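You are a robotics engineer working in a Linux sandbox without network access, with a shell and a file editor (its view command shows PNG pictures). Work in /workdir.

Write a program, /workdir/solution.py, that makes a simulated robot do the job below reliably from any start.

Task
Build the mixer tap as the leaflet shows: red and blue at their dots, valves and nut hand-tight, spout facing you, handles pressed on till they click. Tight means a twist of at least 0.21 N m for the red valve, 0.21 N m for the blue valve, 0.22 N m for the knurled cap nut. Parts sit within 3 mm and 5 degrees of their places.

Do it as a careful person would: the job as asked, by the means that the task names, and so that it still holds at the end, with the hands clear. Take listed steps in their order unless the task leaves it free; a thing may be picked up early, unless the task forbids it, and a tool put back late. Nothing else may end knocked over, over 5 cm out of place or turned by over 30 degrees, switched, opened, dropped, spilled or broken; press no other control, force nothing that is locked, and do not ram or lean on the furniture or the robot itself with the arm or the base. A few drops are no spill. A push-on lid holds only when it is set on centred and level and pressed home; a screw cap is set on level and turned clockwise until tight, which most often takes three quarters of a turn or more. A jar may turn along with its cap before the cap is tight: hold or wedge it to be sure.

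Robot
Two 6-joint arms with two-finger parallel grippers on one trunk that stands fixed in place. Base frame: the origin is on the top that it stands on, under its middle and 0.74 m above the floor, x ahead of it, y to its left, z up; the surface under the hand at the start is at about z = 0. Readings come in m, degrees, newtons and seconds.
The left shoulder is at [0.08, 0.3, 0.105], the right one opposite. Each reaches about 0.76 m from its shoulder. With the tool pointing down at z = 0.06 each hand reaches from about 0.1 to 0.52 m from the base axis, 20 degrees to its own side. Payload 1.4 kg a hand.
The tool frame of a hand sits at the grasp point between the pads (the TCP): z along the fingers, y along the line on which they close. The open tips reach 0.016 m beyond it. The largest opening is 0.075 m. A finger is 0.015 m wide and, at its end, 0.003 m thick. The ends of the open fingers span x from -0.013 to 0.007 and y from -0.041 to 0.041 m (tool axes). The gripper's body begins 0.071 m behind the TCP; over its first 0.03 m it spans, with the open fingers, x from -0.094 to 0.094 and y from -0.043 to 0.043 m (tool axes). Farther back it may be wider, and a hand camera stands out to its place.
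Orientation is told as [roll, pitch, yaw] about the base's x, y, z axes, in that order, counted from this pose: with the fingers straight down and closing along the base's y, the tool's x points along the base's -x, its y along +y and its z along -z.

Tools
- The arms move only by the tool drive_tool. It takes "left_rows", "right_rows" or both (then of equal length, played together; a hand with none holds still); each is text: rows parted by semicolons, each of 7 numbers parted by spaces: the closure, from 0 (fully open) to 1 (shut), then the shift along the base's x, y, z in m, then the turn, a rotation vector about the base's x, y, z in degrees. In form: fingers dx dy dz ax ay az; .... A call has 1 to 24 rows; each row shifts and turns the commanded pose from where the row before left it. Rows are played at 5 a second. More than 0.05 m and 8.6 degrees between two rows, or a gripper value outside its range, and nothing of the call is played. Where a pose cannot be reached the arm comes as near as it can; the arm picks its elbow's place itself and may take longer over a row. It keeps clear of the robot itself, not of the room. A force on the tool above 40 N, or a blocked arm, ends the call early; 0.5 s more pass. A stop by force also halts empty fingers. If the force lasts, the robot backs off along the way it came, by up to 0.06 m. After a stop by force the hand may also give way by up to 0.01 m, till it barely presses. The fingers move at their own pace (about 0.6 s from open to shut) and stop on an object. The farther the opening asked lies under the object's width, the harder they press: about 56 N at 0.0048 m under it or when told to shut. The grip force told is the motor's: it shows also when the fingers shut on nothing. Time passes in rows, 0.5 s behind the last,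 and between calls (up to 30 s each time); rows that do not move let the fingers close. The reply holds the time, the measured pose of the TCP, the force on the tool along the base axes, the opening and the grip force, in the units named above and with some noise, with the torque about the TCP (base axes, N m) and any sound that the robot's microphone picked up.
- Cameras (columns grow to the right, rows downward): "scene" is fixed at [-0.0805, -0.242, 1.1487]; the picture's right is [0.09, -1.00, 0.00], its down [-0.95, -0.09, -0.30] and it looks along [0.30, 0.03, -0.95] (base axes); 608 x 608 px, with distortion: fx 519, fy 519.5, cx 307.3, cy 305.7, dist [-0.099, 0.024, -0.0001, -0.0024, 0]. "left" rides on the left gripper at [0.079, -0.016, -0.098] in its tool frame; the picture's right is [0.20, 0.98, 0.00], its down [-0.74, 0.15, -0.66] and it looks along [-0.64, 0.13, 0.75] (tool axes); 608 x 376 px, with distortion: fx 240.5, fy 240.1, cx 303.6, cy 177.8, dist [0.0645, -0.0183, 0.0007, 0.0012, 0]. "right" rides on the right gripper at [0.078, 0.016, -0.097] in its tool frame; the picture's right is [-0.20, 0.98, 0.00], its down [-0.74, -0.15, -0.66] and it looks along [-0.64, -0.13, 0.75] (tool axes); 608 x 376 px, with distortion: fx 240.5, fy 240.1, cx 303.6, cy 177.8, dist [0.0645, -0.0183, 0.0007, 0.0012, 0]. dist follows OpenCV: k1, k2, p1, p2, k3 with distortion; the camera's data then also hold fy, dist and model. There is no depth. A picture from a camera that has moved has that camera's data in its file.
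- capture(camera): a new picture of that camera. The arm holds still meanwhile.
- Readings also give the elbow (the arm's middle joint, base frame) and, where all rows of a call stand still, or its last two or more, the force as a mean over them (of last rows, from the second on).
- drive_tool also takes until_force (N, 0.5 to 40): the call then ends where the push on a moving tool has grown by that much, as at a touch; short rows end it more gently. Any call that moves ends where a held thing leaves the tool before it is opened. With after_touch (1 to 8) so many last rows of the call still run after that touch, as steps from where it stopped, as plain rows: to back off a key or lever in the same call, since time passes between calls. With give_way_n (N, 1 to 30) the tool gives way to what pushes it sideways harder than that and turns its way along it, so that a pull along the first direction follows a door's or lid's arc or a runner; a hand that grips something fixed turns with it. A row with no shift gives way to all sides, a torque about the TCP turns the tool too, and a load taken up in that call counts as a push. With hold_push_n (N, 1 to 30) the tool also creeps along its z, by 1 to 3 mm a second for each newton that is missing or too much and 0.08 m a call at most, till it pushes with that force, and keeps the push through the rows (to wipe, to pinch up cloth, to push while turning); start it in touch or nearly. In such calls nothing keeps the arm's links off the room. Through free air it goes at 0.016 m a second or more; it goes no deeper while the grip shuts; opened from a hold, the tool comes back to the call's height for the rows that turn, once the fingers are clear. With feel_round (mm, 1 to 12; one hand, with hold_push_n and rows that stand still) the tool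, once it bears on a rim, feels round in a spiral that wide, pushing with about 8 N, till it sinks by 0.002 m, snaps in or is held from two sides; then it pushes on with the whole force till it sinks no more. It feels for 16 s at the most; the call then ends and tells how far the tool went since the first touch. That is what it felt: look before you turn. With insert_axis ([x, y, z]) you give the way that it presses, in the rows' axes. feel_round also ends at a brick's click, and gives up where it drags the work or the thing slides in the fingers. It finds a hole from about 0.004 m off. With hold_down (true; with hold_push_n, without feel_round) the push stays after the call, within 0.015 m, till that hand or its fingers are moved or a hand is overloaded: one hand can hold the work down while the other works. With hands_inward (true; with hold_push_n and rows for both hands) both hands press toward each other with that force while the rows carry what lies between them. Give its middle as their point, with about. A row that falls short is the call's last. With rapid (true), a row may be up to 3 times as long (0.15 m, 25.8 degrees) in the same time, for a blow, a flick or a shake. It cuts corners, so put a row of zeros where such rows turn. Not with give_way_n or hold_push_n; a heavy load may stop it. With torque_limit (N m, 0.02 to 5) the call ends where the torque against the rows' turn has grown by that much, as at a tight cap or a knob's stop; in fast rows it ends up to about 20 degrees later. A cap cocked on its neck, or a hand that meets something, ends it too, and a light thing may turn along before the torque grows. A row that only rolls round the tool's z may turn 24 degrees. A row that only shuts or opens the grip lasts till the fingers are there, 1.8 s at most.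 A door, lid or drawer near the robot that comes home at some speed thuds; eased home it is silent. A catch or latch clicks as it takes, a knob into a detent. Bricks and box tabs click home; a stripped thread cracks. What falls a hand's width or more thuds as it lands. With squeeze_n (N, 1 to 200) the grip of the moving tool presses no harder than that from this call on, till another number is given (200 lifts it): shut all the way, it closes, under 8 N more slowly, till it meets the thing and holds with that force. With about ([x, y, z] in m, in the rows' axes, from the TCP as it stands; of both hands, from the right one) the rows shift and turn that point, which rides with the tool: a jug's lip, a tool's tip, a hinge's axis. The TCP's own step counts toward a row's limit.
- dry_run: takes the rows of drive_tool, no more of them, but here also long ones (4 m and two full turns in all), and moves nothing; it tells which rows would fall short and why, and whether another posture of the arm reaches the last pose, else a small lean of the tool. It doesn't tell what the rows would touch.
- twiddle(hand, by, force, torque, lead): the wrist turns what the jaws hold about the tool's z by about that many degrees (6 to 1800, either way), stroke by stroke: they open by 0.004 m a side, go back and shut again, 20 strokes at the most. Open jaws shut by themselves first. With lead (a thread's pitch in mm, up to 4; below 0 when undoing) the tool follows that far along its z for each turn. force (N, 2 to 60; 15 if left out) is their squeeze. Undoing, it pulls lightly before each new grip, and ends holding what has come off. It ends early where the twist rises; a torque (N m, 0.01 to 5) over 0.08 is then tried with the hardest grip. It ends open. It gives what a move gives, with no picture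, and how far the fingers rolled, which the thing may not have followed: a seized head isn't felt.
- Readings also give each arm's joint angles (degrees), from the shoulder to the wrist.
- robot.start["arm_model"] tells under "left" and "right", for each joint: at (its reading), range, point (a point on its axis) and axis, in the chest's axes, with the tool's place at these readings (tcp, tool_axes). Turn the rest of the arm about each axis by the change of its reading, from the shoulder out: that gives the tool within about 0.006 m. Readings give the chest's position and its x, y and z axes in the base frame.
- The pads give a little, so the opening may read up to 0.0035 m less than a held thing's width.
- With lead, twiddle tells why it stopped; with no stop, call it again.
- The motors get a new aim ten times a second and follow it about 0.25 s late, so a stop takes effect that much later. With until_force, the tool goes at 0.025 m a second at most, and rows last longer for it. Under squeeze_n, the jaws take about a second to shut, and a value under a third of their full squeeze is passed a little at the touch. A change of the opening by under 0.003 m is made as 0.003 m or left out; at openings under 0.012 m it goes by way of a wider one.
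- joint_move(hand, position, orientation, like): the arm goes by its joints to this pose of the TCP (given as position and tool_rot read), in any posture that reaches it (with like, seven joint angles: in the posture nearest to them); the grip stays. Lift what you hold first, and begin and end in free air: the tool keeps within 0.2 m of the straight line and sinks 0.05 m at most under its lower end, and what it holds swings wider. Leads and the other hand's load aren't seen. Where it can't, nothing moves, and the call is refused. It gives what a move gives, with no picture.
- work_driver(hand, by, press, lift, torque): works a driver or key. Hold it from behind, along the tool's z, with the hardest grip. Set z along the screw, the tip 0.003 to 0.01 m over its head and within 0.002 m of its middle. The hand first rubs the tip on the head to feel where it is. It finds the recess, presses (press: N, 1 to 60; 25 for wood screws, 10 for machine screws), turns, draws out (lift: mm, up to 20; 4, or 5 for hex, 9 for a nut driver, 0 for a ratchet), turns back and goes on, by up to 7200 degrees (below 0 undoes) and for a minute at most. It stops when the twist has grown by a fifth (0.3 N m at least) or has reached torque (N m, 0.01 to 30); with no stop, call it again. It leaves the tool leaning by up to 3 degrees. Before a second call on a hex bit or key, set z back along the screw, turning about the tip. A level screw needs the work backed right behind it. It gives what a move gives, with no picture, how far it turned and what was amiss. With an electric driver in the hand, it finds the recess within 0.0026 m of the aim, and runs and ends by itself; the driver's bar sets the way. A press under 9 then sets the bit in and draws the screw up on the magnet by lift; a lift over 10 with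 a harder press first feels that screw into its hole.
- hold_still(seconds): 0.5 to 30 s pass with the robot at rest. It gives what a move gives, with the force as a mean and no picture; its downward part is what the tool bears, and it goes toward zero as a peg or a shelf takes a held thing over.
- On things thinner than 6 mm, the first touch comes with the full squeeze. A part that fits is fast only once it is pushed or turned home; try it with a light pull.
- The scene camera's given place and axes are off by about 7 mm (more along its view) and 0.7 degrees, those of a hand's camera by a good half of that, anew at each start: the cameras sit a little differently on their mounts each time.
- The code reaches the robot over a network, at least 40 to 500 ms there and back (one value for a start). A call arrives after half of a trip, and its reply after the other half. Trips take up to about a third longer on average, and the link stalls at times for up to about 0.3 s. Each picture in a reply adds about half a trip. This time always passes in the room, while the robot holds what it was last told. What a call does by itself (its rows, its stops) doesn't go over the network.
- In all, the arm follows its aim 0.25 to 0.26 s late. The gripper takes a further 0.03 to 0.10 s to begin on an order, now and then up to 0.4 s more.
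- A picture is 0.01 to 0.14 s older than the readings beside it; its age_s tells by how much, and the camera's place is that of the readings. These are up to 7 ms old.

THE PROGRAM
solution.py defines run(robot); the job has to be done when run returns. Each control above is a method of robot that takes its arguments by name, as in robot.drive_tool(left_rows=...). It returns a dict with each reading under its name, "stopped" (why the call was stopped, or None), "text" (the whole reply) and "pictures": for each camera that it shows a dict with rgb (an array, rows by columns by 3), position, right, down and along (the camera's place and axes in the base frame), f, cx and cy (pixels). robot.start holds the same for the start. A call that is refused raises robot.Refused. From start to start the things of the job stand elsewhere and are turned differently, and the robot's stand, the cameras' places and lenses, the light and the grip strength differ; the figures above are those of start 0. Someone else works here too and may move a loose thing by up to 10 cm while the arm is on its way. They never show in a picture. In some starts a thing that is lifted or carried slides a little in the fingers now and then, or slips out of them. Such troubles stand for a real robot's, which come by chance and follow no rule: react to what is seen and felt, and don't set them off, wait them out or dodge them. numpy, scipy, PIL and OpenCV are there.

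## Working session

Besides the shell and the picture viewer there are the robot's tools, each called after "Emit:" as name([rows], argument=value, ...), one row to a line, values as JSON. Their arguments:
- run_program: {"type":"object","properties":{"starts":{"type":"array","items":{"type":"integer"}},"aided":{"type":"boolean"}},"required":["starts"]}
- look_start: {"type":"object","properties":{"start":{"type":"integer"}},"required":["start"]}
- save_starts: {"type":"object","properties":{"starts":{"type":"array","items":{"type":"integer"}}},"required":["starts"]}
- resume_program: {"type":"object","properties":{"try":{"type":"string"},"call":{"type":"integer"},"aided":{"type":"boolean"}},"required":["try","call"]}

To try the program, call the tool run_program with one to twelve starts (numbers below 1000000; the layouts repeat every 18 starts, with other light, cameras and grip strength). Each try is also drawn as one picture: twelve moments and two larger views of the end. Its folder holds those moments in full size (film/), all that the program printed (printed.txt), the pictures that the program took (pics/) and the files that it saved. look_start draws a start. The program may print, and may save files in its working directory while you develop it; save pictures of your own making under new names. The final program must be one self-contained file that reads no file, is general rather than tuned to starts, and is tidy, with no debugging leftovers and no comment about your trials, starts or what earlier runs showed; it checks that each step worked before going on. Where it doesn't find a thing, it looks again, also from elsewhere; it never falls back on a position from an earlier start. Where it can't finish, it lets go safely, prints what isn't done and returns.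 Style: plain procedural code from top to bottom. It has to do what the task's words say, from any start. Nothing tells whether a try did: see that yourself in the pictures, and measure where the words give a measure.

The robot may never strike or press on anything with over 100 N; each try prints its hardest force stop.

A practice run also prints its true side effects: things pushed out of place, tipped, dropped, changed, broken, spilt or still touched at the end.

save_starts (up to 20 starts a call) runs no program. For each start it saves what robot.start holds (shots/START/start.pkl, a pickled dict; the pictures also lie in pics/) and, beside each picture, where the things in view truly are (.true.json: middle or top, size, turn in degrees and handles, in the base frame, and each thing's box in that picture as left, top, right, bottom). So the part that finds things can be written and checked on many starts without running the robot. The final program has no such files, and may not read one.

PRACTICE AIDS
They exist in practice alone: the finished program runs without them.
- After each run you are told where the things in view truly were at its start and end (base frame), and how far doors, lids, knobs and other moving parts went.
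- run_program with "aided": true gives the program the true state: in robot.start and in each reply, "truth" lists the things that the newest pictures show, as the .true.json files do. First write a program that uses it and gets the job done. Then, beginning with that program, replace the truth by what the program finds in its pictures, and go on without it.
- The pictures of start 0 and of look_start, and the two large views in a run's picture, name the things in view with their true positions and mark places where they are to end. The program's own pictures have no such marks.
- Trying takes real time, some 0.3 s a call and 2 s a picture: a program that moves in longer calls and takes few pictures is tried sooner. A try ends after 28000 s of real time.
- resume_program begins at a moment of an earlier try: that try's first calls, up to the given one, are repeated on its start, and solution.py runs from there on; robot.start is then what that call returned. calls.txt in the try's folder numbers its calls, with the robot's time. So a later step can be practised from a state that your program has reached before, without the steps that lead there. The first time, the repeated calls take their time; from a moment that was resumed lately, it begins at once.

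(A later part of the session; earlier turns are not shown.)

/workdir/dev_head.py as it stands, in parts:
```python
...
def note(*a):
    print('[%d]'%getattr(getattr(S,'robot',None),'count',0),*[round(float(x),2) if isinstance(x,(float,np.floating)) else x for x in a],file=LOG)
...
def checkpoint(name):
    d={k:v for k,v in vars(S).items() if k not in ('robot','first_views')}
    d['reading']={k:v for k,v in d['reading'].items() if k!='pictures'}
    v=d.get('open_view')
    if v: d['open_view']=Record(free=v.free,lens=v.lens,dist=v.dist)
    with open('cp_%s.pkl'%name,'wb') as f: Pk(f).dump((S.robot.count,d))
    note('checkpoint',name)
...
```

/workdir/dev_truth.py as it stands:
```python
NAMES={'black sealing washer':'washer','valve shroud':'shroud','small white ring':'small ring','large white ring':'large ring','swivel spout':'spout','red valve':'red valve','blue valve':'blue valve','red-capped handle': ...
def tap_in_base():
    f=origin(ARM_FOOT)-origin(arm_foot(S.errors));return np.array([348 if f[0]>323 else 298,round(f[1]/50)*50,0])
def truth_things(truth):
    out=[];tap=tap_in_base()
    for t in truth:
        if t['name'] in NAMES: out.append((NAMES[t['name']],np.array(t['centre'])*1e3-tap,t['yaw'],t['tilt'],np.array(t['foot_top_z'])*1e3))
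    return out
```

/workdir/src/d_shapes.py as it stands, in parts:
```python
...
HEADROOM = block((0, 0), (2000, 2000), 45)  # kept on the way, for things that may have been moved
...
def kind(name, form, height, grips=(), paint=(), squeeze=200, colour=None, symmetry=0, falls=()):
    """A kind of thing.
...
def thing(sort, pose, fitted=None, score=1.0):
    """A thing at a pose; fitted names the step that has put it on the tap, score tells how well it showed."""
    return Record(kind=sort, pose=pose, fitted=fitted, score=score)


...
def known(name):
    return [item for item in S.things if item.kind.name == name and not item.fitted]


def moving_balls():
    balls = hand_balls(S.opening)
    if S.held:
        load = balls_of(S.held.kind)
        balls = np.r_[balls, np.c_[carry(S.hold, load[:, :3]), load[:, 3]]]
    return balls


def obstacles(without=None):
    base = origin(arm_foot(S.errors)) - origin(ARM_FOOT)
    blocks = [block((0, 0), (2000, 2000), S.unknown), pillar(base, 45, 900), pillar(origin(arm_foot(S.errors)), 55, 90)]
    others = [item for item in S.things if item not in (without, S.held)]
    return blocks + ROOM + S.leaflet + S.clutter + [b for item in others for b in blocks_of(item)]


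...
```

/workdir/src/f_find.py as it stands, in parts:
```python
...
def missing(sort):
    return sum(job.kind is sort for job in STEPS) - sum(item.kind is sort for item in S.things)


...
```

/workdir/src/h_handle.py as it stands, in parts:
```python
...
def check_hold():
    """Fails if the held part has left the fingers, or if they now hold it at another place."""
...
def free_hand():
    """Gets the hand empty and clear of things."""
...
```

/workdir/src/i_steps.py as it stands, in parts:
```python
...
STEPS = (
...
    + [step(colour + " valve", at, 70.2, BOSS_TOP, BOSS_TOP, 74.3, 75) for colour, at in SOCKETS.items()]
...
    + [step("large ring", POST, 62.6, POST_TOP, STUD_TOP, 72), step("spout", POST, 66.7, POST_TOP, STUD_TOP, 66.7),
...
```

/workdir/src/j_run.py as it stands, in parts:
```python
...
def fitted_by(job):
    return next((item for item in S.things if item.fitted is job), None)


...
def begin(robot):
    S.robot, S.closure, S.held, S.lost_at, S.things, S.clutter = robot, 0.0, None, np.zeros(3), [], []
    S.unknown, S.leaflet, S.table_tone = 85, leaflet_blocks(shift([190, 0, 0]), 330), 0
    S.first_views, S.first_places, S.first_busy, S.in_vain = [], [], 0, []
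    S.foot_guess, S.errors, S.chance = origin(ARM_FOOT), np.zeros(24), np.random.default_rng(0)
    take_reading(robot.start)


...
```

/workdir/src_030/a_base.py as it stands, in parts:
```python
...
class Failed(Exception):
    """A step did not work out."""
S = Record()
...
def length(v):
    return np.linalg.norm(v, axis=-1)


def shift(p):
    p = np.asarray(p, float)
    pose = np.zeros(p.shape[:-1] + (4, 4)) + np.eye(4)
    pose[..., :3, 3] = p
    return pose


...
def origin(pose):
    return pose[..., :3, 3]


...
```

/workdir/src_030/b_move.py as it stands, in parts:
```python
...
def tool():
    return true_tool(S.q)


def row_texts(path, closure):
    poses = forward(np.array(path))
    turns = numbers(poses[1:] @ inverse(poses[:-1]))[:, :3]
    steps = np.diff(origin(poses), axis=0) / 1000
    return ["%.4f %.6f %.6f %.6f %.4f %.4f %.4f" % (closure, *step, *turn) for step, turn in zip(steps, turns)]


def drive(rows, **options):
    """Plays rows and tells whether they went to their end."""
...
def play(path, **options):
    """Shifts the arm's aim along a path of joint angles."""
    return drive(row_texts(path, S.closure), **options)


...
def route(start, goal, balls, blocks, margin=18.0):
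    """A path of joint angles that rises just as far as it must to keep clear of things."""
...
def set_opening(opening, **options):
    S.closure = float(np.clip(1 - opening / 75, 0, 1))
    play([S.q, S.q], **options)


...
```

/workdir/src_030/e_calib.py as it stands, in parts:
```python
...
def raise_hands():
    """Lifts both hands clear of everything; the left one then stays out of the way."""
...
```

```bash
cd /workdir; cat src/i_steps.py; cat dev_head.py t9.py mk.py
```

```text
# ---------------------------------------------------------------- putting parts on the tap

def step(name, site, seat, entry, clear, stop, rest=None, pinch=False):
    """Heights of a part's foot: at its seat, where it meets its pin, over the pin's tip, and where it is let go.

    rest is where it then lies, if it has to be screwed or pressed to its seat.
    A ring that has only a low edge to guide it is centred by a pinch.
    """
    return Record(kind=KINDS[name], site=np.array([*site, 0.0]), seat=seat, entry=entry, clear=clear, stop=stop,
                  rest=rest or seat, pinch=pinch)


POST = (0, 0)
STEPS = (
    [step("washer", at, SOCKET_TOP, BOSS_TOP, BOSS_TOP, SOCKET_TOP, pinch=True) for at in SOCKETS.values()]
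    + [step(colour + " valve", at, 70.2, BOSS_TOP, BOSS_TOP, 74.3, 75) for colour, at in SOCKETS.items()]
    + [step("shroud", at, 62.6, 87, 132, 62.6) for at in SOCKETS.values()]
    + [step("small ring", at, 109.5, 132, 132, 118) for at in SOCKETS.values()]
    + [step("large ring", POST, 62.6, POST_TOP, STUD_TOP, 72), step("spout", POST, 66.7, POST_TOP, STUD_TOP, 66.7),
       step("large ring", POST, 115.3, STUD_TOP, STUD_TOP, 118, pinch=True),
       step("nut", POST, 118.5, STUD_TOP, STUD_TOP, 127, 127)]
    + [step(colour + " handle", at, 113.7, 132, 132, 120, 115) for colour, at in SOCKETS.items()])
SPOUT_STEP, NUT_STEP = STEPS[9], STEPS[11]
SPOUT_YAWS = 180 + np.array([0, -15, 15, -30, 30, -45, 45, -60, 60])


def part_pose(job, height, yaw=180):
    return shift(job.site + height * UP) @ spin(2, yaw)


def goal_poses(job):
    return part_pose(job, job.stop, SPOUT_YAWS if job.kind.symmetry == 1 else np.arange(0, 360, 10))


def hover_height(job):
    return job.clear + 12 - job.stop


def assembly(without=None):
    """The outline of the tap with the parts that are on it."""
    forms = [(TAP, np.eye(4))] + [(item.kind.form, item.pose) for item in S.things if item.fitted and item is not without]
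    return Record(edges=np.concatenate([moved_lines(form.edges, pose) for form, pose in forms]),
                  sides=np.concatenate([moved_lines(form.sides, pose) for form, pose in forms]),
                  solids=np.concatenate([moved_solids(form.solids, pose) for form, pose in forms]))


def locate_tap(view, job, item):
    """Where the tap seems to be from here, by the arm's readings; the item may hide some of it."""
    form, hiding = assembly(item), moved_solids(item.kind.form.solids, item.pose)
    pose, _ = best_pose(view, form, shift(grid(*[np.arange(-6, 6.1)] * 2, (-3, 0, 3))), hiding)
    found = fit([view], form, pose, [1.5, 1.5, 1.5, 3, 3, 2], shift(job.site + job.entry * UP), hiding, np.eye(4))
    note("tap", found.match, found.count, found.x)  #D
    keep(view, "tap", [("tap", found.pose)])  #D
    return found.pose if found.match > 0.4 and found.count > 40 else np.eye(4)


def sight(job):
    """Looks at the held part and the tap; returns where the tap seems to be."""
    view = look()
    S.held.pose = view.tool @ S.hold
    tap = locate_tap(view, job, S.held)
    measure_hold(view, moved_solids(assembly(S.held).solids, tap))
    assist(view, tap)  #D
    return tap


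def held_pose(tap):
    """The held part's pose in the tap's frame."""
    return inverse(tap) @ tool() @ S.hold


def line_up(job, tap, height, yaw, offset, across, tries):
    """Holds the part upright with its foot at this height over its place."""
    settle(tap @ shift(offset) @ part_pose(job, height, yaw) @ inverse(S.hold), origin(S.hold), across, 2, tries)


def best_aim(ray, stops):
    """How far aside to aim a part that has stopped at these points, counted from the mouth of its place.

    What the camera tells of a held part is least sure along its ray.
    """
    noise = np.random.default_rng(0).normal(size=(2000, 4))
    errors = 0.8 * noise[:, :3] + 2.2 * noise[:, 3:] * ray

    def chances(aims):
        return np.exp(-0.5 * (length((aims[:, None] - errors)[..., :2]) / 1.1) ** 2)

    if not stops:
        return np.zeros(3)
    odds = np.prod(1 - 0.8 * chances(np.array(stops)), axis=0)
    odds *= 0.05 + np.exp(-0.5 * ((np.mean(stops, axis=0)[2] + 1 - errors[:, 2]) / 1.6) ** 2)
    aims = grid(*[np.arange(-5, 5.1, 0.5)] * 2, [0])
    return aims[np.argmax(chances(aims) @ odds)]


def insert(job):
    """Lowers the held part onto its pin or into its hole, and tries a little aside where it meets the edge."""
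    place = placing_pose(goal_poses(job), hover_height(job))
    yaw = yaw_of(place @ S.hold)
    travel(joints_for(lifted(place, hover_height(job))))
    tap = sight(job)
    line_up(job, tap, job.clear + 6, yaw, np.zeros(3), 1.5, 2)
    mouth = job.site + job.entry * UP
    ray = unit(origin(tool() @ S.hold) - origin(tool() @ CAMERA_MOUNT))
    inside, thin, stops = max(job.entry - 6, job.stop + 1.5), job.kind.height < 6, []
    while len(stops) < 12:
        offset = best_aim(ray, stops)
        if job.clear > job.entry:
            line_up(job, tap, job.entry + 5, yaw, offset, 1.5, 2)
        tap = sight(job)
        line_up(job, tap, job.entry + 3, yaw, offset, 0.6, 6)
        note("peck", offset[0], offset[1], origin(held_pose(tap)) - mouth)  #D
        lag = lower(held_pose(tap)[2, 3] - max(inside - 2.5, job.stop - 1.5), 5)
        stops.append(origin(held_pose(tap)) - mouth)
        note("pecked", stops[-1], "inside", inside - job.entry)  #D
        if held_pose(tap)[2, 3] < inside:
            if lag < 4 or not thin:
                lag += lower(held_pose(tap)[2, 3] - job.stop - 5, 7 - max(lag, 0), 8)
                lag += lower(held_pose(tap)[2, 3] - job.stop + 3 * (not thin), 5 if thin else 6)
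            tap = sight(job)
            note("inserted", origin(held_pose(tap)) - job.site, tilt(held_pose(tap)), "lag", lag)  #D
            if held_pose(tap)[2, 3] < max(job.entry - 4, job.stop + 4):
                if thin and lag > 3:
                    nudge((lag - 1) * UP)
                S.held.fitted = job
                let_go(max(job.clear + FINGER_TIP + 10 - tool()[2, 3], 20))
                return
        nudge((max(job.entry + 4 - held_pose(tap)[2, 3], 4) + max(lag, 5)) * UP)
    raise Failed("the %s did not go into its place" % job.kind.name)


def centre_ring(job, item):
    """Pinches a ring lightly across its last grip, so that it drops over the edge that it may hang on."""
    level, width, _ = job.kind.grips[0]
    across = azimuth(-tool()[:3, 0]) + np.array([90, -90, 75, -75, 105, -105, 60, -60])
    poses = np.concatenate([part_pose(job, job.seat, across) @ grasp((level, width, 4), lean) for lean in range(-20, 31, 5)])
    costs = place_costs(poses, 22, (level, width + 4), nearby(obstacles(item), job.site))
    costs += np.resize(abs(wrap(2 * (across - across[0]))) / 30, len(poses))
    note("pinch", costs.min(), joints_for(poses[costs.argmin()]))  #D
    if np.isfinite(costs.min()):
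        set_opening(width + 12)
        travel(joints_for(lifted(poses[costs.argmin()], 22)))
        settle(locate_tap(look(), job, item) @ poses[costs.argmin()], FINGER_TIP * UP, 0.7, 1, 7)
        set_opening(0, squeeze_n=5)
        note("pinched", S.opening)  #D
        set_opening(width + 12)
        withdraw(25)


def likely_seats(job, yaw):
    """Groups of poses in which a part may lie on its place: at any height, askew or swivelled."""
    seats = [part_pose(job, z, yaw) for z in np.arange(job.seat - 3, job.clear + 3, 1.0)]
    if job.pinch:
        seats += [part_pose(job, job.seat + rise, heading) @ shift([off, 0, 0]) @ spin(1, slope)
                  for heading in range(0, 360, 30) for off, slope, rise in ((3, 6, 2), (4.5, 12, 1.5), (5, 18, 1), (7, 25, 0))]
    if job.kind.symmetry == 1:
        seats += [part_pose(job, job.seat, yaw + swivel) for swivel in (-50, -25, 25, 50)]
    turns = spin(2, np.arange(-14, 14.1, 1.5) if job.kind.symmetry else [0])
    return [((shift(grid(*[(-1, 0, 1)] * 2, [0])) @ seat)[:, None] @ turns).reshape(-1, 4, 4) for seat in seats]


def measure_fitted(job, item):
    """Measures how a part sits on the tap; returns where the tap seems to be and how well the part shows."""
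    view, sort = look(), job.kind
    tap = locate_tap(view, job, item)
    hiding = moved_solids(assembly(item).solids, tap)
    poses = [best_pose(view, sort.form, tap @ seats, hiding) for seats in likely_seats(job, yaw_of(item.pose))]
    pose = max(poses, key=lambda best: best[1] - 0.08 * (tilt(inverse(tap) @ best[0]) > 1))[0]
    lean = 1 if sort.symmetry == 1 else 4
    found = fit([view], sort.form, pose, [lean, lean, 3, 0.7, 0.7, 1.5], None, hiding, None, (2, 1.5, 1.5))
    item.pose = inverse(tap) @ scored(view, sort, found, hiding).pose
    note("fitted", sort.name, found.score, found.match, found.share, origin(item.pose) - job.site - job.seat * UP, "tilt", tilt(item.pose), "yaw", yaw_of(item.pose))  #D
    keep(view, "fitted", [(sort.name, found.pose)])  #D
    truth_of(item)  #D
    return tap, found.score


def look_from(place, points):
    """Brings the camera as near to a place as it can get with these points in its picture."""
    q = lookouts()
    seen, _, eyes = in_sight(q, points)
    travel(q[np.argmin(length(origin(eyes) - place) + 600 * (1 - seen.mean(1)) + 0.1 * abs(q - S.q).max(1))])


def check_seat(job, item):
    """Makes sure, from a second side if need be, that a part lies level and low enough on its place."""
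    least, across, slope = (0.5, 2.4, 5) if job.kind.name == "washer" else (0.25, 3.5, 7)
    for side in (None, (-110, 0, 240), (-60, 90, 240)):
        if side:
            look_from(job.site + side, job.site + grid((-30, 30), (-30, 30), (job.seat, job.clear)))
        _, score = measure_fitted(job, item)
        off = origin(item.pose) - job.site - job.rest * UP
        if score > least and length(off[:2]) < across and off[2] < 5 and tilt(item.pose) < slope:
            return
    item.fitted = None
    if score < 0.25:
        forget(item)
        S.lost_at = job.site - [20, 0, 0]
    raise Failed("the %s does not sit in its place" % job.kind.name)


# ---------------------------------------------------------------- screwing, swivelling and pressing

TIGHT = 0.45  # N m as the motors tell it: the twist that is asked for, and the joints' friction on top
TUBE_GRIP = np.array([92, 0, 62])


def plan_strokes(job, item):
    """The pose of the hand, on the part, from which it can turn it farthest, and that angle."""
    grip, best = job.kind.grips[0], None
    headings = bearing(job.site) + np.arange(90, -106, -5)
    blocks = nearby(obstacles(item), job.site)
    for lean in (0, 5, 10, 15, 20, 26, 32, 40):
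        poses = part_pose(job, (job.seat + job.stop) / 2, headings) @ grasp(grip, lean)
        good = np.isfinite(pose_costs(poses, 6, grip[1] + 12, blocks)) & (abs(joints_for(poses)[:, 5]) < 106)
        for usable, run_of in itertools.groupby(range(len(good)), good.__getitem__):
            places = list(run_of)
            if usable and len(places) > 7 and (best is None or len(places) - 0.4 * lean > best[0]):
                best = len(places) - 0.4 * lean, poses[places[0]], 5.0 * (len(places) - 4)
    if best is None:
        raise Failed("there is no room to turn the %s" % job.kind.name)
    return best[1:]


def turn(centre, angle, step, **options):
    """Turns the hand about an upright axis; counterclockwise from above."""
    angles = np.linspace(0, angle, int(abs(angle) / step) + 2)
    path = joints_for(shift(centre) @ spin(2, angles) @ shift(-centre) @ tool())
    return play(path[:np.argmax(np.r_[np.isnan(path).any(1), True])], **options)


def turned_from(pose):
    """How far the hand has turned clockwise from a pose."""
    return (yaw_of(pose @ inverse(tool())) + 60) % 360 - 60


def stroke_down(centre, stroke):
    """Turns the gripped part clockwise, by small steps once it resists; tells whether it got tight."""
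    start, twists = tool(), [0.0]
    if turn(centre, -stroke, 6, torque_limit=0.25):
        return False
    while turned_from(start) < stroke and len(twists) < stroke / 2 and S.opening > 5:
        turn(centre, -3, 4)
        twists.append(S.reading["right_moment"][2])
        if min(twists[-2:]) > TIGHT:
            note("twists", twists[-12:])  #D
            return True
    note("twists", len(twists), max(twists))  #D
    return False


def screw_down(job, item):
    """Turns a part clockwise, stroke by stroke, until it is tight."""
    start, stroke = plan_strokes(job, item)
    level, width, reach = job.kind.grips[0]
    note("strokes", stroke, 180 - tilt(start), joints_for(start))  #D
    set_opening(width + 12)
    travel(joints_for(raised(start, job.kind.height - level + reach + 10)))
    for _ in range(int(3200 / stroke)):
        tap = locate_tap(look(), job, item)
        centre = carry(tap, job.site)
        settle(tap @ start, np.zeros(3), 1, 1, 3)
        set_opening(0, squeeze_n=200)
        if abs(S.opening - width) > 4:
            raise Failed("the %s was not gripped" % job.kind.name)
        nudge(-1.5 * UP)
        tight = stroke_down(centre, stroke)
        note("stroke", turned_from(tap @ start), tight, S.opening, S.reading["right_moment"], origin(inverse(tap) @ tool()) - job.site)  #D
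        set_opening(width + 12)
        if tight:
            withdraw(job.kind.height - level + reach + 10)
            item.pose = part_pose(job, job.seat)
            return
        turn(centre, turned_from(tap @ start), 7.5)
    raise Failed("the %s did not get tight" % job.kind.name)


def swivel(job, item, tap):
    """Takes the spout by its tube and turns it toward the robot."""
    goal = part_pose(job, job.seat)
    holds = np.array([shift(TUBE_GRIP) @ spin(2, heading) @ grasp((0, 15, 7), lean)
                      for heading in (0, 180) for lean in range(-30, 41, 10)])
    blocks = nearby(obstacles(item), job.site) + blocks_of(item)[:1]
    costs = sum(place_costs(pose @ holds, 30, (0, 30), blocks) for pose in (item.pose, goal))
    if not np.isfinite(costs.min()):
        raise Failed("there is no room to swivel the spout")
    hold = holds[costs.argmin()]
    set_opening(34)
    travel(joints_for(lifted(tap @ item.pose @ hold, 30)))
    settle(tap @ item.pose @ hold, np.zeros(3), 1.5, 1.5, 3)
    set_opening(0, squeeze_n=20)
    turn(carry(tap, job.site), wrap(180 - yaw_of(item.pose)), 1.5)
    settle(tap @ goal @ hold, np.zeros(3), 1, 5, 3)
    note("swivelled", S.opening, S.reading["right_force"])  #D
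    item.pose = goal
    set_opening(34)
    withdraw(35)


def aim_spout(job, item, slack):
    """Swivels the spout until it faces the robot; tells whether it had to be moved."""
    moved = False
    for tries in range(7):
        pose, aside = item.pose, S.chance.normal(0, 30, 3) * (tries > 0)
        look_from(carry(pose, [70, 0, 220]) + aside, carry(pose, [(x, 0, z) for x, z in TUBE_PATH] + [(-25, 0, 50)]))
        tap, score = measure_fitted(job, item)
        item.pose = part_pose(job, job.seat, yaw_of(item.pose)) if score > 0.35 else pose
        if score > 0.35:
            if abs(wrap(180 - yaw_of(item.pose))) < slack:
                return moved
            swivel(job, item, tap)
            moved = True
    raise Failed("the spout does not face the robot")


def press_home(job, item):
    """Presses on a handle's cap with the shut fingers until it clicks."""
    blocks = nearby(obstacles(item), job.site)
    top = job.seat + job.kind.height + 2
    poses = np.array([part_pose(job, top, bearing(job.site)) @ grasp((0, 0, 0), lean) for lean in range(10, 41, 5)])
    pose = poses[np.argmax(np.isfinite(pose_costs(poses, 10, 0, blocks)))]
    set_opening(0, squeeze_n=20)
    travel(joints_for(raised(pose, 25)))
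    settle(lifted(locate_tap(look(), job, item) @ pose, 4), FINGER_TIP * UP, 1, 2, 3)
    for pushes in range(1, 21):
        went = nudge(-7 * UP, 3.6)
        note("press", carry(tool(), FINGER_TIP * UP) - job.site, S.reading["right_force"], said())  #D
        clicked = any(sound in S.reading["text"] for sound in ("snap", "click"))
        if clicked or not went or S.reading["right_force"][2] > 36:
            break
    nudge(7 * pushes * went * UP)
    withdraw(40)
    set_opening(50)
    if not clicked:
        raise Failed("the %s did not click" % job.kind.name)


# ---- development harness
import pickle,time,traceback,os,io,base64,zlib
np.set_printoptions(precision=2,suppress=True,linewidth=220)
LOG=io.StringIO()
def note(*a):
    print('[%d]'%getattr(getattr(S,'robot',None),'count',0),*[round(float(x),2) if isinstance(x,(float,np.floating)) else x for x in a],file=LOG)
Record.score=1.0;S.first_views=[];S.first_places=[];S.first_busy=0;S.in_vain=[]
class Spy:
    def __init__(s,robot,count=0): s._r=robot;s.count=count;s.start=robot.start;s.Refused=robot.Refused;s.log=[];s.truth=robot.start.get('truth')
    def __getattr__(s,name):
        def f(**kw):
            r=getattr(s._r,name)(**kw);s.count+=1
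            if r.get('truth'): s.truth=r['truth']
            l={k:v for k,v in r.items() if k!='pictures'};l['pictures']={k:{a:b for a,b in c.items() if a!='rgb'} for k,c in (r.get('pictures') or {}).items()}
            s.log.append(dict(n=s.count,name=name,kw=kw,reply=l,errors=getattr(S,'errors',None),foot=getattr(S,'foot_guess',None)));return r
        return f
class Pk(pickle.Pickler):
    def persistent_id(s,o):
        if isinstance(o,Record) and hasattr(o,'grips'): return ('kind',o.name)
        if isinstance(o,Record) and hasattr(o,'seat'): return ('job',STEPS.index(o))
        if o is Record: return ('cls','')
class Un(pickle.Unpickler):
    def persistent_load(s,p): return Record if p[0]=='cls' else STEPS[p[1]] if p[0]=='job' else {**KINDS,'tray':TRAY,'rest':REST}[p[1]]
def checkpoint(name):
    d={k:v for k,v in vars(S).items() if k not in ('robot','first_views')}
    d['reading']={k:v for k,v in d['reading'].items() if k!='pictures'}
    v=d.get('open_view')
    if v: d['open_view']=Record(free=v.free,lens=v.lens,dist=v.dist)
    with open('cp_%s.pkl'%name,'wb') as f: Pk(f).dump((S.robot.count,d))
    note('checkpoint',name)
def dev_run(robot,body,state=None):
    t0=time.time();c0=time.process_time();count=0;S.clutter=[];S.lost_at=np.zeros(3);S.tried=[];S.chance=np.random.default_rng(0);S.first_views=[];S.first_places=[];S.first_busy=0;S.in_vain=[]
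    if state: count,d=Un(io.BytesIO(zlib.decompress(base64.b64decode(state)))).load();vars(S).update(d)
    spy=Spy(robot,count);S.robot=spy
    try: body(spy)
    except Exception: e=traceback.format_exc();note(e);print(e[-900:])
    finally:
        print('calls',spy.count,'real %.0f cpu %.0f'%(time.time()-t0,time.process_time()-c0))
        pickle.dump(spy.log,open('calls.pkl','wb'));open('log.txt','w').write(LOG.getvalue());pickle.dump(KEPT,open('kept.pkl','wb'))
KEPT=[]
def keep(view,tag,items):
    KEPT.append(dict(call=view.call,tag=tag,items=items,hold=getattr(S,'hold',None),truth=S.robot.truth,held=S.held.kind.name if S.held else None,things=[(i.kind.name,i.pose,bool(i.fitted)) for i in S.things]))

exec(open('/workdir/dev_truth.py').read())
ASSIST=False
def said(): return [l for l in S.reading['text'].split('\n') if not l.startswith(('left','right','chest','t:'))]
def truth_near(sort,pose):
    est=carry(pose,sort.middle if sort.name!='spout' else SPOUT_MID);T=[t for t in truth_things(S.robot.truth or []) if t[0]==sort.name]
    return est,(min(T,key=lambda t:length(t[1]-est)) if T else None)
def truth_of(item):
    est,t=truth_near(item.kind,item.pose)
    if t: note('   TRUE',t[1],'est-true',est-t[1],'tilt',t[3],'yaw',t[2])
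def assist(view,tap):
    P=held_pose(tap);est,t=truth_near(S.held.kind,P)
    if t:
        ray=unit(est-origin(inverse(tap)@view.eye));d=(est-t[1])@ray
        note('   HELD est-true',est-t[1],'along ray %.1f'%d,'tilt %.1f true %s'%(tilt(P),t[3]))
        if ASSIST and S.held.kind.name!='spout': S.hold=inverse(view.tool)@tap@shift(-d*ray)@P
SPOUT_MID=[54,0,38]
def body(robot):
    if not hasattr(S,'q'): begin(robot);raise_hands();persist(get_ready)
    if S.lost_at is None: S.lost_at=np.zeros(3)
    if not hasattr(S,'done'): persist(prepare);S.done=0;checkpoint('prep')
    while S.done<len(STEPS):
        job=STEPS[S.done];note('=== STEP',S.done,job.kind.name)
        persist(fit_part,job);S.done+=1;checkpoint('s%d'%S.done)
    persist(keep_spout_aimed);persist(park);print('all done')
import sys,glob,base64,zlib
def core(): return ''.join(open(f).read() for f in sorted(glob.glob('/workdir/src/*.py')))
if __name__=='__main__':
    s=core()
    if sys.argv[1]=='final':
        s='\n'.join(l for l in s.split('\n') if not l.rstrip().endswith('#D')).rstrip()+'\n'
    else:
        st=repr(base64.b64encode(zlib.compress(open(sys.argv[2],'rb').read())).decode()) if len(sys.argv)>2 else None
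        s+=open('/workdir/dev_head.py').read()+open(sys.argv[1]).read()+f'\ndef run(robot): dev_run(robot,body,{st})\n'
    compile(s,'solution.py','exec');open('/workdir/solution.py','w').write(s)
```

```bash
cd /workdir; cat fm.py d2.py t.py off.py runall.sh; cat src/e_calib.py
```

```text
# replays a search: fm.py RUN checkpoint first last kind
exec(open('/workdir/off.py').read())
run,cp,a,b,name=sys.argv[1:6];restore(run,cp);C=calls(run);sort=KINDS[name]
K=pickle.load(open(f'runs/{run}/kept.pkl','rb'));kept_view(run,[k for k in K if k['call']<int(a)][-1],C)
ns=[n for n in shots(C) if int(a)<=n<=int(b)];views=[load_view(run,n,C) for n in ns]
T=[t for n in ns for t in truth_things(C[n]['reply'].get('truth') or []) if t[0]==name];print('truth',T[-1:])
S.things.remove(min(known(name),key=lambda i:-i.pose[2,3]))
for f in (standing_finds,toppled_finds)[:1+bool(sort.falls)]:
    t=time.time()
    for p,s in candidates(views,sort,f)[:6]: print(f.__name__,round(s,2),carry(p,sort.middle),tilt(p).round())
    print('t',time.time()-t)
print(busy_places(views,screens()))
if T:
    vs=sorted((v for v in views if is_free(v,project(v,T[-1][1]))),key=lambda v:length(origin(v.eye)-T[-1][1]))[:8]
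    mont([overlay(v,[],T[-1][1],60,2.6) for v in vs],4,'v/a.png',[str(v.call) for v in vs])
exec(open('off.py').read());exec(open('dev_truth.py').read())
if len(sys.argv)<3: LOG=io.StringIO()
run=sys.argv[1]
restore(run,'cal');n0=Un(open(f'runs/{run}/cp_cal.pkl','rb')).load()[0];C=calls(run);vs=[load_view(run,n,C) for n in shots(C) if n<=n0 or run<'020']
T={}
for c in C.values():
    for t in c['reply'].get('truth') or []:
        if c['n']<=n0 or run<'020': T[(t['name'],tuple(t['centre']))]=t
TT=truth_things(T.values());t0=time.time()
take_stock(vs,1);o=[]
for sort in KINDS.values():
    o+=['MISSING '+sort.name]*missing(sort)
    for i in known(sort.name):
        p=carry(i.pose,sort.middle if sort.name!='spout' else [54.5,0,37]);d=min([length((t[1]-p)) for t in TT if t[0]==sort.name]+[999])
        if d>5: o.append('%s off %.0f %s'%(sort.name,d,p.round()))
S.unknown=0;S.robot=Record(count=max(C))
if run<'020': os.chdir('runs/'+run);checkpoint('det')
print(run,'%.0fs'%(time.time()-t0),o)
exec(open('off.py').read())
LOG=io.StringIO()
run=sys.argv[1];restore(run,'det');t0=time.time();out=[]
def move_aside(plan):
    out.append('   move %s cost %.1f lean %d grip %s to %s'%(plan.item.kind.name,plan.cost,plan.lean,plan.grip,origin(plan.goal).round()));plan.item.pose=plan.goal
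prepare()
o=[]
for job in STEPS:
    L=known(job.kind.name)
    if not L: o.append('none');continue
    direct=sorted((p for i in L for p in fitting_plans(i,i.pose,job)),key=lambda p:p.cost)
    if not direct or direct[0].cost>12:
        m=moving_plans(L[0],job);out.append('   %s direct %s moves %s at %s tilt %d yaw %d r %d'%(job.kind.name,[round(p.cost,1) for p in direct[:1]],[round(p.cost,1) for p in m[:1]],carry(L[0].pose,job.kind.middle).round(),tilt(L[0].pose),azimuth(L[0].pose[:3,2]),length(origin(L[0].pose)-origin(arm_foot(S.errors)))))
    it=direct[0].item if direct else L[0];o.append('%.0f/%d'%(direct[0].cost,direct[0].lean) if direct else 'X')
    it.fitted=True;it.pose=part_pose(job,job.seat)
print(run,'%.0fs'%(time.time()-t0),' '.join(o));print('\n'.join(out))
# offline helpers: exec(open('off.py').read())
import mk,sys,json,glob
exec(compile(mk.core()+open('/workdir/dev_head.py').read(),'core','exec'))
from mont import mont
LOG=sys.stdout
def calls(run): return {c['n']:c for c in pickle.load(open(f'/workdir/runs/{run}/calls.pkl','rb'))}
def restore(run,name):
    S.held=None;S.things=[];S.unknown=85;S.leaflet=leaflet_blocks(shift([190,0,0]),330);S.table_tone=0;S.clutter=[];S.lost_at=np.zeros(3);S.tried=[];S.chance=np.random.default_rng(0)
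    n,d=Un(open(f'/workdir/runs/{run}/cp_{name}.pkl','rb')).load();vars(S).update(d);return n
def load_view(run,n,C=None):
    C=C or calls(run);k=n
    while 'right_position' not in C[k]['reply']: k-=1
    take_reading(C[k]['reply']);pic=dict(C[n]['reply']['pictures']['right']);fs=sorted(glob.glob(f'/workdir/runs/{run}/pics/*_right.png'),key=lambda f:int(f.split('/')[-1].split('_')[0]));sh=shots(C);pic['rgb']=cv2.imread(fs[len(fs)-len(sh)+sh.index(n)])[:,:,::-1]
    v=make_view(pic,S.q,S.opening);v.call=n;return v
def shots(C): return [n for n,c in C.items() if c['name']=='capture' and 'right' in c['reply']['pictures']]
def overlay(v,items,ctr=None,half=70,scale=4,gamma=.7,mask=False):
    im=((v.rgb/255.)**gamma*255).astype('uint8')
    if mask: im[v.free==0]//=2
    if ctr is None: o=np.zeros(2)
    else:
        m=np.clip(project(v,np.array(ctr,float)),-200,800).astype(int);o=m-half;im=np.pad(im,((400,600),(400,400),(0,0)))[o[1]+400:o[1]+400+2*half,o[0]+400:o[0]+400+2*half]
    im=cv2.resize(im,None,fx=scale,fy=scale,interpolation=cv2.INTER_CUBIC)
    for k,(form,pose,*scr) in enumerate(items):
        for u in (project(v,seen_outline(v,form,pose,scr[0] if scr else None)[0])-o+.5)*scale-.5: cv2.circle(im,(int(round(u[0])),int(round(u[1]))),1 if scale>1.5 else 0,[(0,255,0),(255,0,255),(0,255,255),(255,255,0)][k%4],-1)
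    return im
def kept(run,sel=lambda k:True,half=80,scale=2.5,cols=4,dots=True,out='v/a.png'):
    C=calls(run);ims=[];lab=[]
    for k in pickle.load(open(f'/workdir/runs/{run}/kept.pkl','rb')):
        if not sel(k): continue
        v=kept_view(run,k,C);items=[(assembly() if n=='tap' else KINDS[n].form,p) for n,p in k['items']]
        n,p=k['items'][0]
        ims.append(overlay(v,items*dots,None,scale=1.3)[:340] if n=='tap' and half<100 else overlay(v,items*dots,carry(p,[0,0,90] if n=='tap' else KINDS[n].middle),half,scale));lab.append('%d %s'%(k['call'],k['tag']))
    mont(ims,cols,out,lab)
def kept_view(run,k,C):
    if getattr(S,'tone_of',None)!=run:
        f=sorted(glob.glob(f'/workdir/runs/{run}/cp_*.pkl'));S.table_tone=Un(open(f[0] if 'cal' not in f[0] else f[1],'rb')).load()[1]['table_tone'] if f else np.array([.2,-.4,5]);S.tone_of=run
    S.errors=C[k['call']]['errors'];S.foot_guess=C[k['call']]['foot'];AK={**KINDS,'tray':TRAY,'rest':REST}
    S.things=[Record(kind=AK[n],pose=p,fitted=f) for n,p,f in k['things']];return load_view(run,k['call'],C)
def fit_dims(build,x0,obs,free=None,reaches=(4,3,2,1.5,1.5,1.2,1.2),sx=1.0):
    """obs: list of [view,pose,spread,hiding]; joint fit of dimensions and poses"""
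    x=np.array(x0,float);free=list(range(len(x))) if free is None else free;pri=[o[1] for o in obs]
    for reach in reaches:
        H=np.eye(len(free))/sx**2;g=(np.array(x0,float)-x)[free]/sx**2;form=build(x);res=[]
        for o,p0 in zip(obs,pri):
            v=o[0];f=fit([v],form,o[1],o[2],None,o[3],p0,(reach,reach));o[1]=f.pose
            P,W=seen_outline(v,form,f.pose,o[3])
            if len(P)<8: continue
            uv,n=normals(v,P,W);gap,w=nearest_edges(v,uv,n,reach);res+=list(gap[w>.5]);w=w/(1+(3*gap/reach)**2)/.6
            J=[]
            for i in free:
                y=x.copy();y[i]+=.002;Q=seen_outline(v,build(y),f.pose,o[3])[0]
                d=length(P[:,None]-Q[None]);k=d.argmin(1);J.append(((project(v,Q[k])-uv)*n).sum(1)/.002*(d.min(1)<.02))
            piv=shift(origin(f.pose));K=((project(v,carry(piv@motion(.01*np.eye(6))@inverse(piv),P))-uv)*n).sum(2)/.01
            J=np.array(J);A=np.linalg.inv((K*w)@K.T+np.diag(1/np.array(o[2],float)**2));B=(J*w)@K.T
            H+=(J*w)@J.T-B@A@B.T;g+=J@(w*gap)
        x[free]+=np.linalg.solve(H,g)
    print('dims',x,'sd',np.sqrt(np.diag(np.linalg.inv(H))),'median gap',np.median(np.abs(res)).round(2),len(res));return x
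cat runs/LAY | xargs -P2 -n1 env OMP_NUM_THREADS=1 OPENBLAS_NUM_THREADS=1 python "$@"
# ---------------------------------------------------------------- finding the tap, and the arm's errors

def colour_mask(view, colour):
    r, g, b = np.moveaxis(cv2.GaussianBlur(view.rgb, (0, 0), 0.8).astype(np.float32), 2, 0)
    if colour == "red":
        return (r > 2.0 * g + 8) & (r > 1.9 * b + 8) & (g < 1.6 * b + 15) & (view.free > 0)
    return (b > 1.7 * r + 10) & (b > 1.3 * g + 5) & (view.free > 0)


def blobs(mask, least=12):
    """The middle and the area in pixels of each patch of a mask."""
    _, _, stats, middles = cv2.connectedComponentsWithStats(mask.astype(np.uint8))
    keep = np.flatnonzero(stats[1:, 4] >= least) + 1
    return middles[keep], stats[keep, 4]


def patch_radius(view, uv, area, point):
    """The radius of a level disc at the point that would fill this many pixels."""
    corners = project(view, point + np.eye(3)) - project(view, point)
    return np.sqrt(area / np.pi / max(abs(np.linalg.det(corners[:2, :2])), 1e-6))


def tap_poses(view, red_ray, blue_ray):
    """Poses of the tap, a little tilted in all ways, that put its dots on these rays."""
    tilts = motion(np.c_[grid(np.arange(-8, 8.1, 1), np.arange(-8, 8.1, 1)), np.zeros((289, 4))])
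    red, blue = (ray / -(tilts[:, :3, 2] @ ray)[:, None] for ray in (red_ray, blue_ray))
    scale = length(DOTS[0] - DOTS[1]) / length(red - blue)[:, None]
    poses = tilts @ spin(2, azimuth(np.einsum("nji,nj->ni", tilts[:, :3, :3], red - blue)) - 90)
    poses[:, :3, 3] = origin(view.eye) + red * scale - carry(poses, DOTS[0])
    return poses


def find_tap(view):
    """Fits the tap where a red and a blue dot show at the right distance from each other."""
    dots = {}
    for colour in ("red", "blue"):
        dots[colour] = []
        for uv, area in zip(*blobs(colour_mask(view, colour))):
            point = on_level(view, uv, PLATE_TOP)[0]
            if 4 < patch_radius(view, uv, area, point) < 10:
                dots[colour].append((point, rays(view, uv)[0]))
    best = None
    for (red, red_ray), (blue, blue_ray) in itertools.product(dots["red"], dots["blue"]):
        if 55 < length(red - blue) < 105:
            pose, _ = best_pose(view, TAP, tap_poses(view, red_ray, blue_ray))
            found = fit([view], TAP, pose, [3, 3, 3, 5, 5, 5])
            note("tap", found.match, found.count, numbers(found.pose))  #D
            if found.match > 0.5 and found.count > 120 and (best is None or found.match > best.match):
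                best = found
    return best


def camera_slopes(q, errors):
    """The camera's poses, and how the world seems to move in them as each error grows."""
    eye = true_tool(q, errors) @ true_mount(errors)
    others = [true_tool(q, e) @ true_mount(e) for e in errors + 1e-3 * np.diag(ERROR_SPREAD)]
    return eye, np.stack([numbers(other @ inverse(eye)) for other in others], axis=-1) / 1e-3


def add_sighting(view, found):
    """Keeps where the camera stood by the tap's outline, and how surely."""
    to_pivot = shift(origin(found.pose) - found.x[3:])
    lever = np.stack([numbers(inverse(to_pivot) @ motion(x) @ to_pivot) for x in 1e-3 * np.eye(6)], 1) / 1e-3
    covariance = np.linalg.inv(lever.T @ found.information @ lever + 1e-3 * np.eye(6))
    covariance += np.diag([0.05, 0.05, 0.05, 0.25, 0.25, 0.25]) ** 2
    S.sightings.append((view.q, inverse(found.pose) @ view.eye, np.linalg.inv(np.linalg.cholesky(covariance))))


def solve_errors():
    """The arm's errors that best explain all sightings of the tap; returns their covariance."""
    q, eyes, weights = (np.array(column) for column in zip(*S.sightings))
    for _ in range(5):
        eye, slopes = camera_slopes(q, S.errors)
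        misses = (weights @ numbers(eyes @ inverse(eye))[..., None])[..., 0]
        trust = 1 / np.sqrt(1 + (length(misses) / max(4, 2 * np.median(length(misses)))) ** 2)
        rows = np.r_[(weights @ slopes * trust[:, None, None]).reshape(-1, 24), S.error_weights]
        wanted = np.r_[(misses * trust[:, None]).ravel(), S.error_weights @ ((S.error_prior - S.errors) / ERROR_SPREAD)]
        S.errors = S.errors + ERROR_SPREAD * np.linalg.lstsq(rows, wanted, rcond=None)[0]
    note("misses", length(misses), "\n errors", S.errors)  #D
    return np.linalg.inv(rows.T @ rows)


def measure_mount(views):
    """Finds how the camera sits on its mount from the outline of the open fingers."""
    still = Record(**vars(views[0]))
    still.image = np.median([view.image for view in views], axis=0).astype(np.float32)
    still.free, still.edges, still.eye = np.ones_like(still.free), None, np.eye(4)
    form = shape([line(*finger_points(still.opening, side, points), step=1.5)
                  for side in (1, -1) for points in (FINGER_BACK[:5], FINGER_PAD[:5])])
    still.edges = cv2.GaussianBlur(edge_map(still), (0, 0), 1.5)
    offsets = grid(np.arange(-8, 8.1, 0.8), np.arange(-8, 8.1, 0.8), np.arange(-15, 15.1, 1.5))
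    nominal = inverse(CAMERA_MOUNT)
    pose, _ = best_pose(still, form, shift(offsets) @ nominal)
    found = fit([still], form, pose, ERROR_SPREAD[18:], pivot=np.eye(4), prior=nominal)
    note("mount", found.match, found.count, -found.x)  #D
    if found.match < 0.5:
        return False
    S.error_prior[18:] = numbers(inverse(motion(found.x)))
    scaled = found.information / 4 * np.outer(ERROR_SPREAD[18:], ERROR_SPREAD[18:])
    S.error_weights[18:, 18:] = np.linalg.cholesky(scaled + np.eye(6)).T
    return True


def lookouts():
    """Joint angles, high over the table, from which the hand may take a picture."""
    azimuths, out, height, lean, bank, roll = grid(
        np.arange(-90, 91, 15), (100, 160, 220, 280, 340, 400, 460), (150, 190, 230), (-8, 3, 14, 25, 36),
        (-14, 0, 14), (-100, -50, 0, 50, 100)).T
    poses = spin(2, azimuths) @ shift(np.c_[out, 0 * out, height]) @ spin(1, -lean) @ spin(0, bank) @ spin(2, roll) @ DOWN
    poses = shift(origin(arm_foot(S.errors))) @ poses
    q = joints_for(poses)
    keep = (joint_margin(q) > 6) & (abs(q[:, 0]) < 75) & ((bank == 0) | (np.arange(len(q)) % 7 == 0))
    return q[keep][arm_room(q[keep], hand_balls(75)[::-2], obstacles()).min(1) > 25]


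def in_sight(q, points):
    """Which points the camera would see past the fingers from each of these joint angles, and from how far."""
    eyes = true_tool(q) @ true_mount(S.errors)
    local = carry(inverse(eyes), points)
    free = cv2.erode(S.open_view.free, np.ones((21, 21), np.uint8), borderValue=0)
    return sample(free, pixels(S.open_view, local), cv2.INTER_NEAREST) > 0, length(local), eyes


def raise_hands():
    """Lifts both hands clear of everything; the left one then stays out of the way."""
    rows = {}
    for side, swing in (("left", 15), ("right", 0)):
        start = np.delete(S.reading[side + "_joint angles"], 2)
        begin = forward(start)
        poses = [shift(origin(begin) + [out, 0, up]) @ attitude(start[0], lean)
                 for out, up, lean in ((0, 14, 1), (2, 30, 6), (4, 50, 13), (0, 72, 20), (-15, 95, 25), (-40, 110, 27))]
        path = [start, *backward(np.array(poses))]
        path += [path[-1] + [swing * share, 0, 0, 0, 0, 0] for share in (0.33, 0.67, 1, 1)]
        rows[side + "_rows"] = ";".join(row_texts(path, 0))
    take_reading(S.robot.drive_tool(**rows))
    if S.reading["stopped"]:
        raise Failed("the hands could not be raised")


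def first_sight_of_tap():
    for out, height, lean, swing in [(*place, swing) for place in ((190, 205, 17), (270, 205, 18))
                                     for swing in (15, -8, 38)]:
        goal = backward(spin(2, swing) @ shift([out, 0, height]) @ attitude(0, lean))
        path = joint_line(S.q, goal)
        play(np.r_[path, path[-1:], path[-1:]])
        view = look()
        found = find_tap(view)
        if found:
            add_sighting(view, found)
            S.foot_guess = S.foot_guess - origin(found.pose) * [1, 1, 0]
            return view
    raise Failed("the tap was not found")


def calibrate():
    """Finds the tap and looks at it from many postures to learn where the hand truly is."""
    S.foot_guess, S.errors, S.sightings = origin(ARM_FOOT), np.zeros(24), []
    S.error_prior, S.error_weights = np.zeros(24), np.eye(24)
    S.open_view = first_sight_of_tap()
    views = [S.open_view]
    covariance = solve_errors()
    q = lookouts()
    marks = np.r_[DOTS, [[x, y, PLATE_TOP] for x in (-27, 27) for y in (-100, -40, 40, 100)],
                  [[0, 76, BOSS_TOP], [0, -76, BOSS_TOP], [0, 0, STUD_TOP]]]
    seen, distance, eyes = in_sight(q, marks)
    clear_dots = np.array([not hidden(DOTS, origin(eye), TAP.solids, -7).any() for eye in eyes])
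    steep = (eyes[:, 2, 3] - PLATE_TOP) / distance[:, :2].max(1) > 0.55
    q = q[seen[:, :2].all(1) & (seen.mean(1) > 0.75) & (distance[:, :2].max(1) < 310) & clear_dots & steep]
    slopes = camera_slopes(q, S.errors)[1] / np.array([0.1, 0.1, 0.1, 0.4, 0.4, 0.4])[:, None]
    note("calibration views", len(q))  #D
    while len(S.sightings) < 12 and len(views) < 24 and len(q):
        gain = np.linalg.slogdet(np.eye(6) + slopes @ covariance @ np.swapaxes(slopes, 1, 2))[1]
        strain = abs(q - S.q).max(1)
        best = np.argmax(gain - strain * (0.4 if len(S.sightings) < 2 else 0.012) - 99 * (strain < 15))
        goal, q, slopes = q[best], np.delete(q, best, 0), np.delete(slopes, best, 0)
        if not try_travel(goal):
            continue
        views.append(look())
        found = find_tap(views[-1])
        if found:
            add_sighting(views[-1], found)
            covariance = solve_errors()
        if len(views) == 5 and measure_mount(views):
            covariance = solve_errors()
    if len(S.sightings) < 7 or not measure_mount(views):
        raise Failed("the hand's camera could not be calibrated")
    solve_errors()
    for view in views:
        pose_view(view)
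    return views
```

```bash
cd /workdir; export OMP_NUM_THREADS=1; (time python fm.py 030_start45 det 114 148 nut) 2>&1 | tail -30 & (for r in 030_start40 030_start45 030_start47; do python d2.py $r; done) ; wait
```

```text
truth [('nut', array([-52.,  36.,  17.]), -101.0, 89, array([-6., 40.]))]
standing_finds 0.68 [-82.17 257.07  21.  ] 0.0
standing_finds 0.66 [-80.58 195.04  21.01] 0.0
standing_finds 0.58 [117.54 204.5   20.98] 0.0
standing_finds 0.49 [117.91 199.59  20.99] 0.0
standing_finds 0.45 [-76.09 188.67  21.01] 0.0
standing_finds 0.39 [-17.69 263.44  21.  ] 0.0
t 1.9073998928070068
toppled_finds 0.59 [-80.73 197.39  12.53] 176.0
toppled_finds 0.58 [-91.69 335.9   17.12] 177.0
toppled_finds 0.36 [-18.38 199.93  14.44] 174.0
toppled_finds 0.26 [-53.68  35.86  15.55] 89.0
toppled_finds 0.25 [-91.14 338.89  16.87] 85.0
toppled_finds 0.23 [-92.21 346.76  16.29] 89.0
t 2.475344657897949
[array([-88., 318.,  20.]), array([-76., 162.,  20.]), array([-56.,  34.,  20.]), array([-16., 166.,  20.]), array([-280.,  110.,   20.]), array([ 180., -106.,   20.]), array([ 180., -138.,   20.])]

real	0m5.199s
user	0m5.055s
sys	0m0.100s
030_start40 38s []
030_start45 38s []
030_start47 38s []
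```

```bash
cd /workdir; cat > t13.py <<'EOF'
exec(open('/workdir/t9.py').read().split('def body')[0])
_travel=travel
P_DROP=0.42
def travel(goal):
    if S.held and S.to_drop:
        S.to_drop=False
        path=route(S.q,goal,moving_balls(),obstacles()+[HEADROOM]);k=int(S.rng.integers(1,min(8,len(path))))
        rows=row_texts(path[:k],1) if k>1 else []
        rows+=row_texts(np.r_[path,path[-1:],path[-1:]][k-1:k+2],1-min(S.opening+14,75)/75)
        name=S.held.kind.name
        drive(rows);note('DROPPED',name,'row',k,'of',len(path),'at',origin(tool()));play([S.q]*4);set_opening(0);check_hold()
    return _travel(goal)
def persist(action,*arguments):
    S.tried=[]
    for tries in range(5):
        try:
            if tries: free_hand()
            return action(*arguments)
        except (Failed,ValueError) as problem:
            note("TROUBLE",problem,traceback.format_exc() if isinstance(problem,ValueError) else "")
    raise Failed("it went wrong too often")
def body(robot):
    S.to_drop=False;S.rng=np.random.default_rng(int(robot.start['pictures']['scene']['rgb'].astype(int).sum()))
    if not hasattr(S,'q'): begin(robot);raise_hands();persist(get_ready)
    if not hasattr(S,'done'): persist(prepare);S.done=0;checkpoint('prep')
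    lost=[]
    while S.done<len(STEPS) and len(lost)<2:
        job=STEPS[S.done];note('=== STEP',S.done,job.kind.name);S.to_drop=S.rng.random()<P_DROP
        try: persist(fit_part,job)
        except Failed:
            note('UNRECOVERED',job.kind.name,[t for t in truth_things(S.robot.truth or []) if t[0]==job.kind.name]);lost.append(job.kind.name);print('lost',job.kind.name)
            if job.kind.name.endswith(('valve','spout')): break
            free_hand()
            if not fitted_by(job):
                if not missing(job.kind): S.things.remove(min(known(job.kind.name),key=lambda i:length(origin(i.pose)-S.lost_at)))
                S.things.append(thing(job.kind,shift([0,0,-300]),job))
        S.done+=1;checkpoint('s%d'%S.done)
    persist(park);print('end',lost)
EOF
python mk.py t13.py; rm -rf src_031; cp -r src src_031; cat lg.py
```

```text
import sys,re
run=sys.argv[1];pat=sys.argv[2] if len(sys.argv)>2 else '.';a=int(sys.argv[3]) if len(sys.argv)>3 else 0;b=int(sys.argv[4]) if len(sys.argv)>4 else 10**9
n=0
for l in open(f'/workdir/runs/{run}/log.txt'):
    m=re.match(r'\[(\d+)\]',l)
    if m:n=int(m.group(1))
    if a<=n<=b and re.search(pat,l): print(re.sub(r'\[ ','[',re.sub(r' +',' ',l.rstrip())).replace(' ]',']'))
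```

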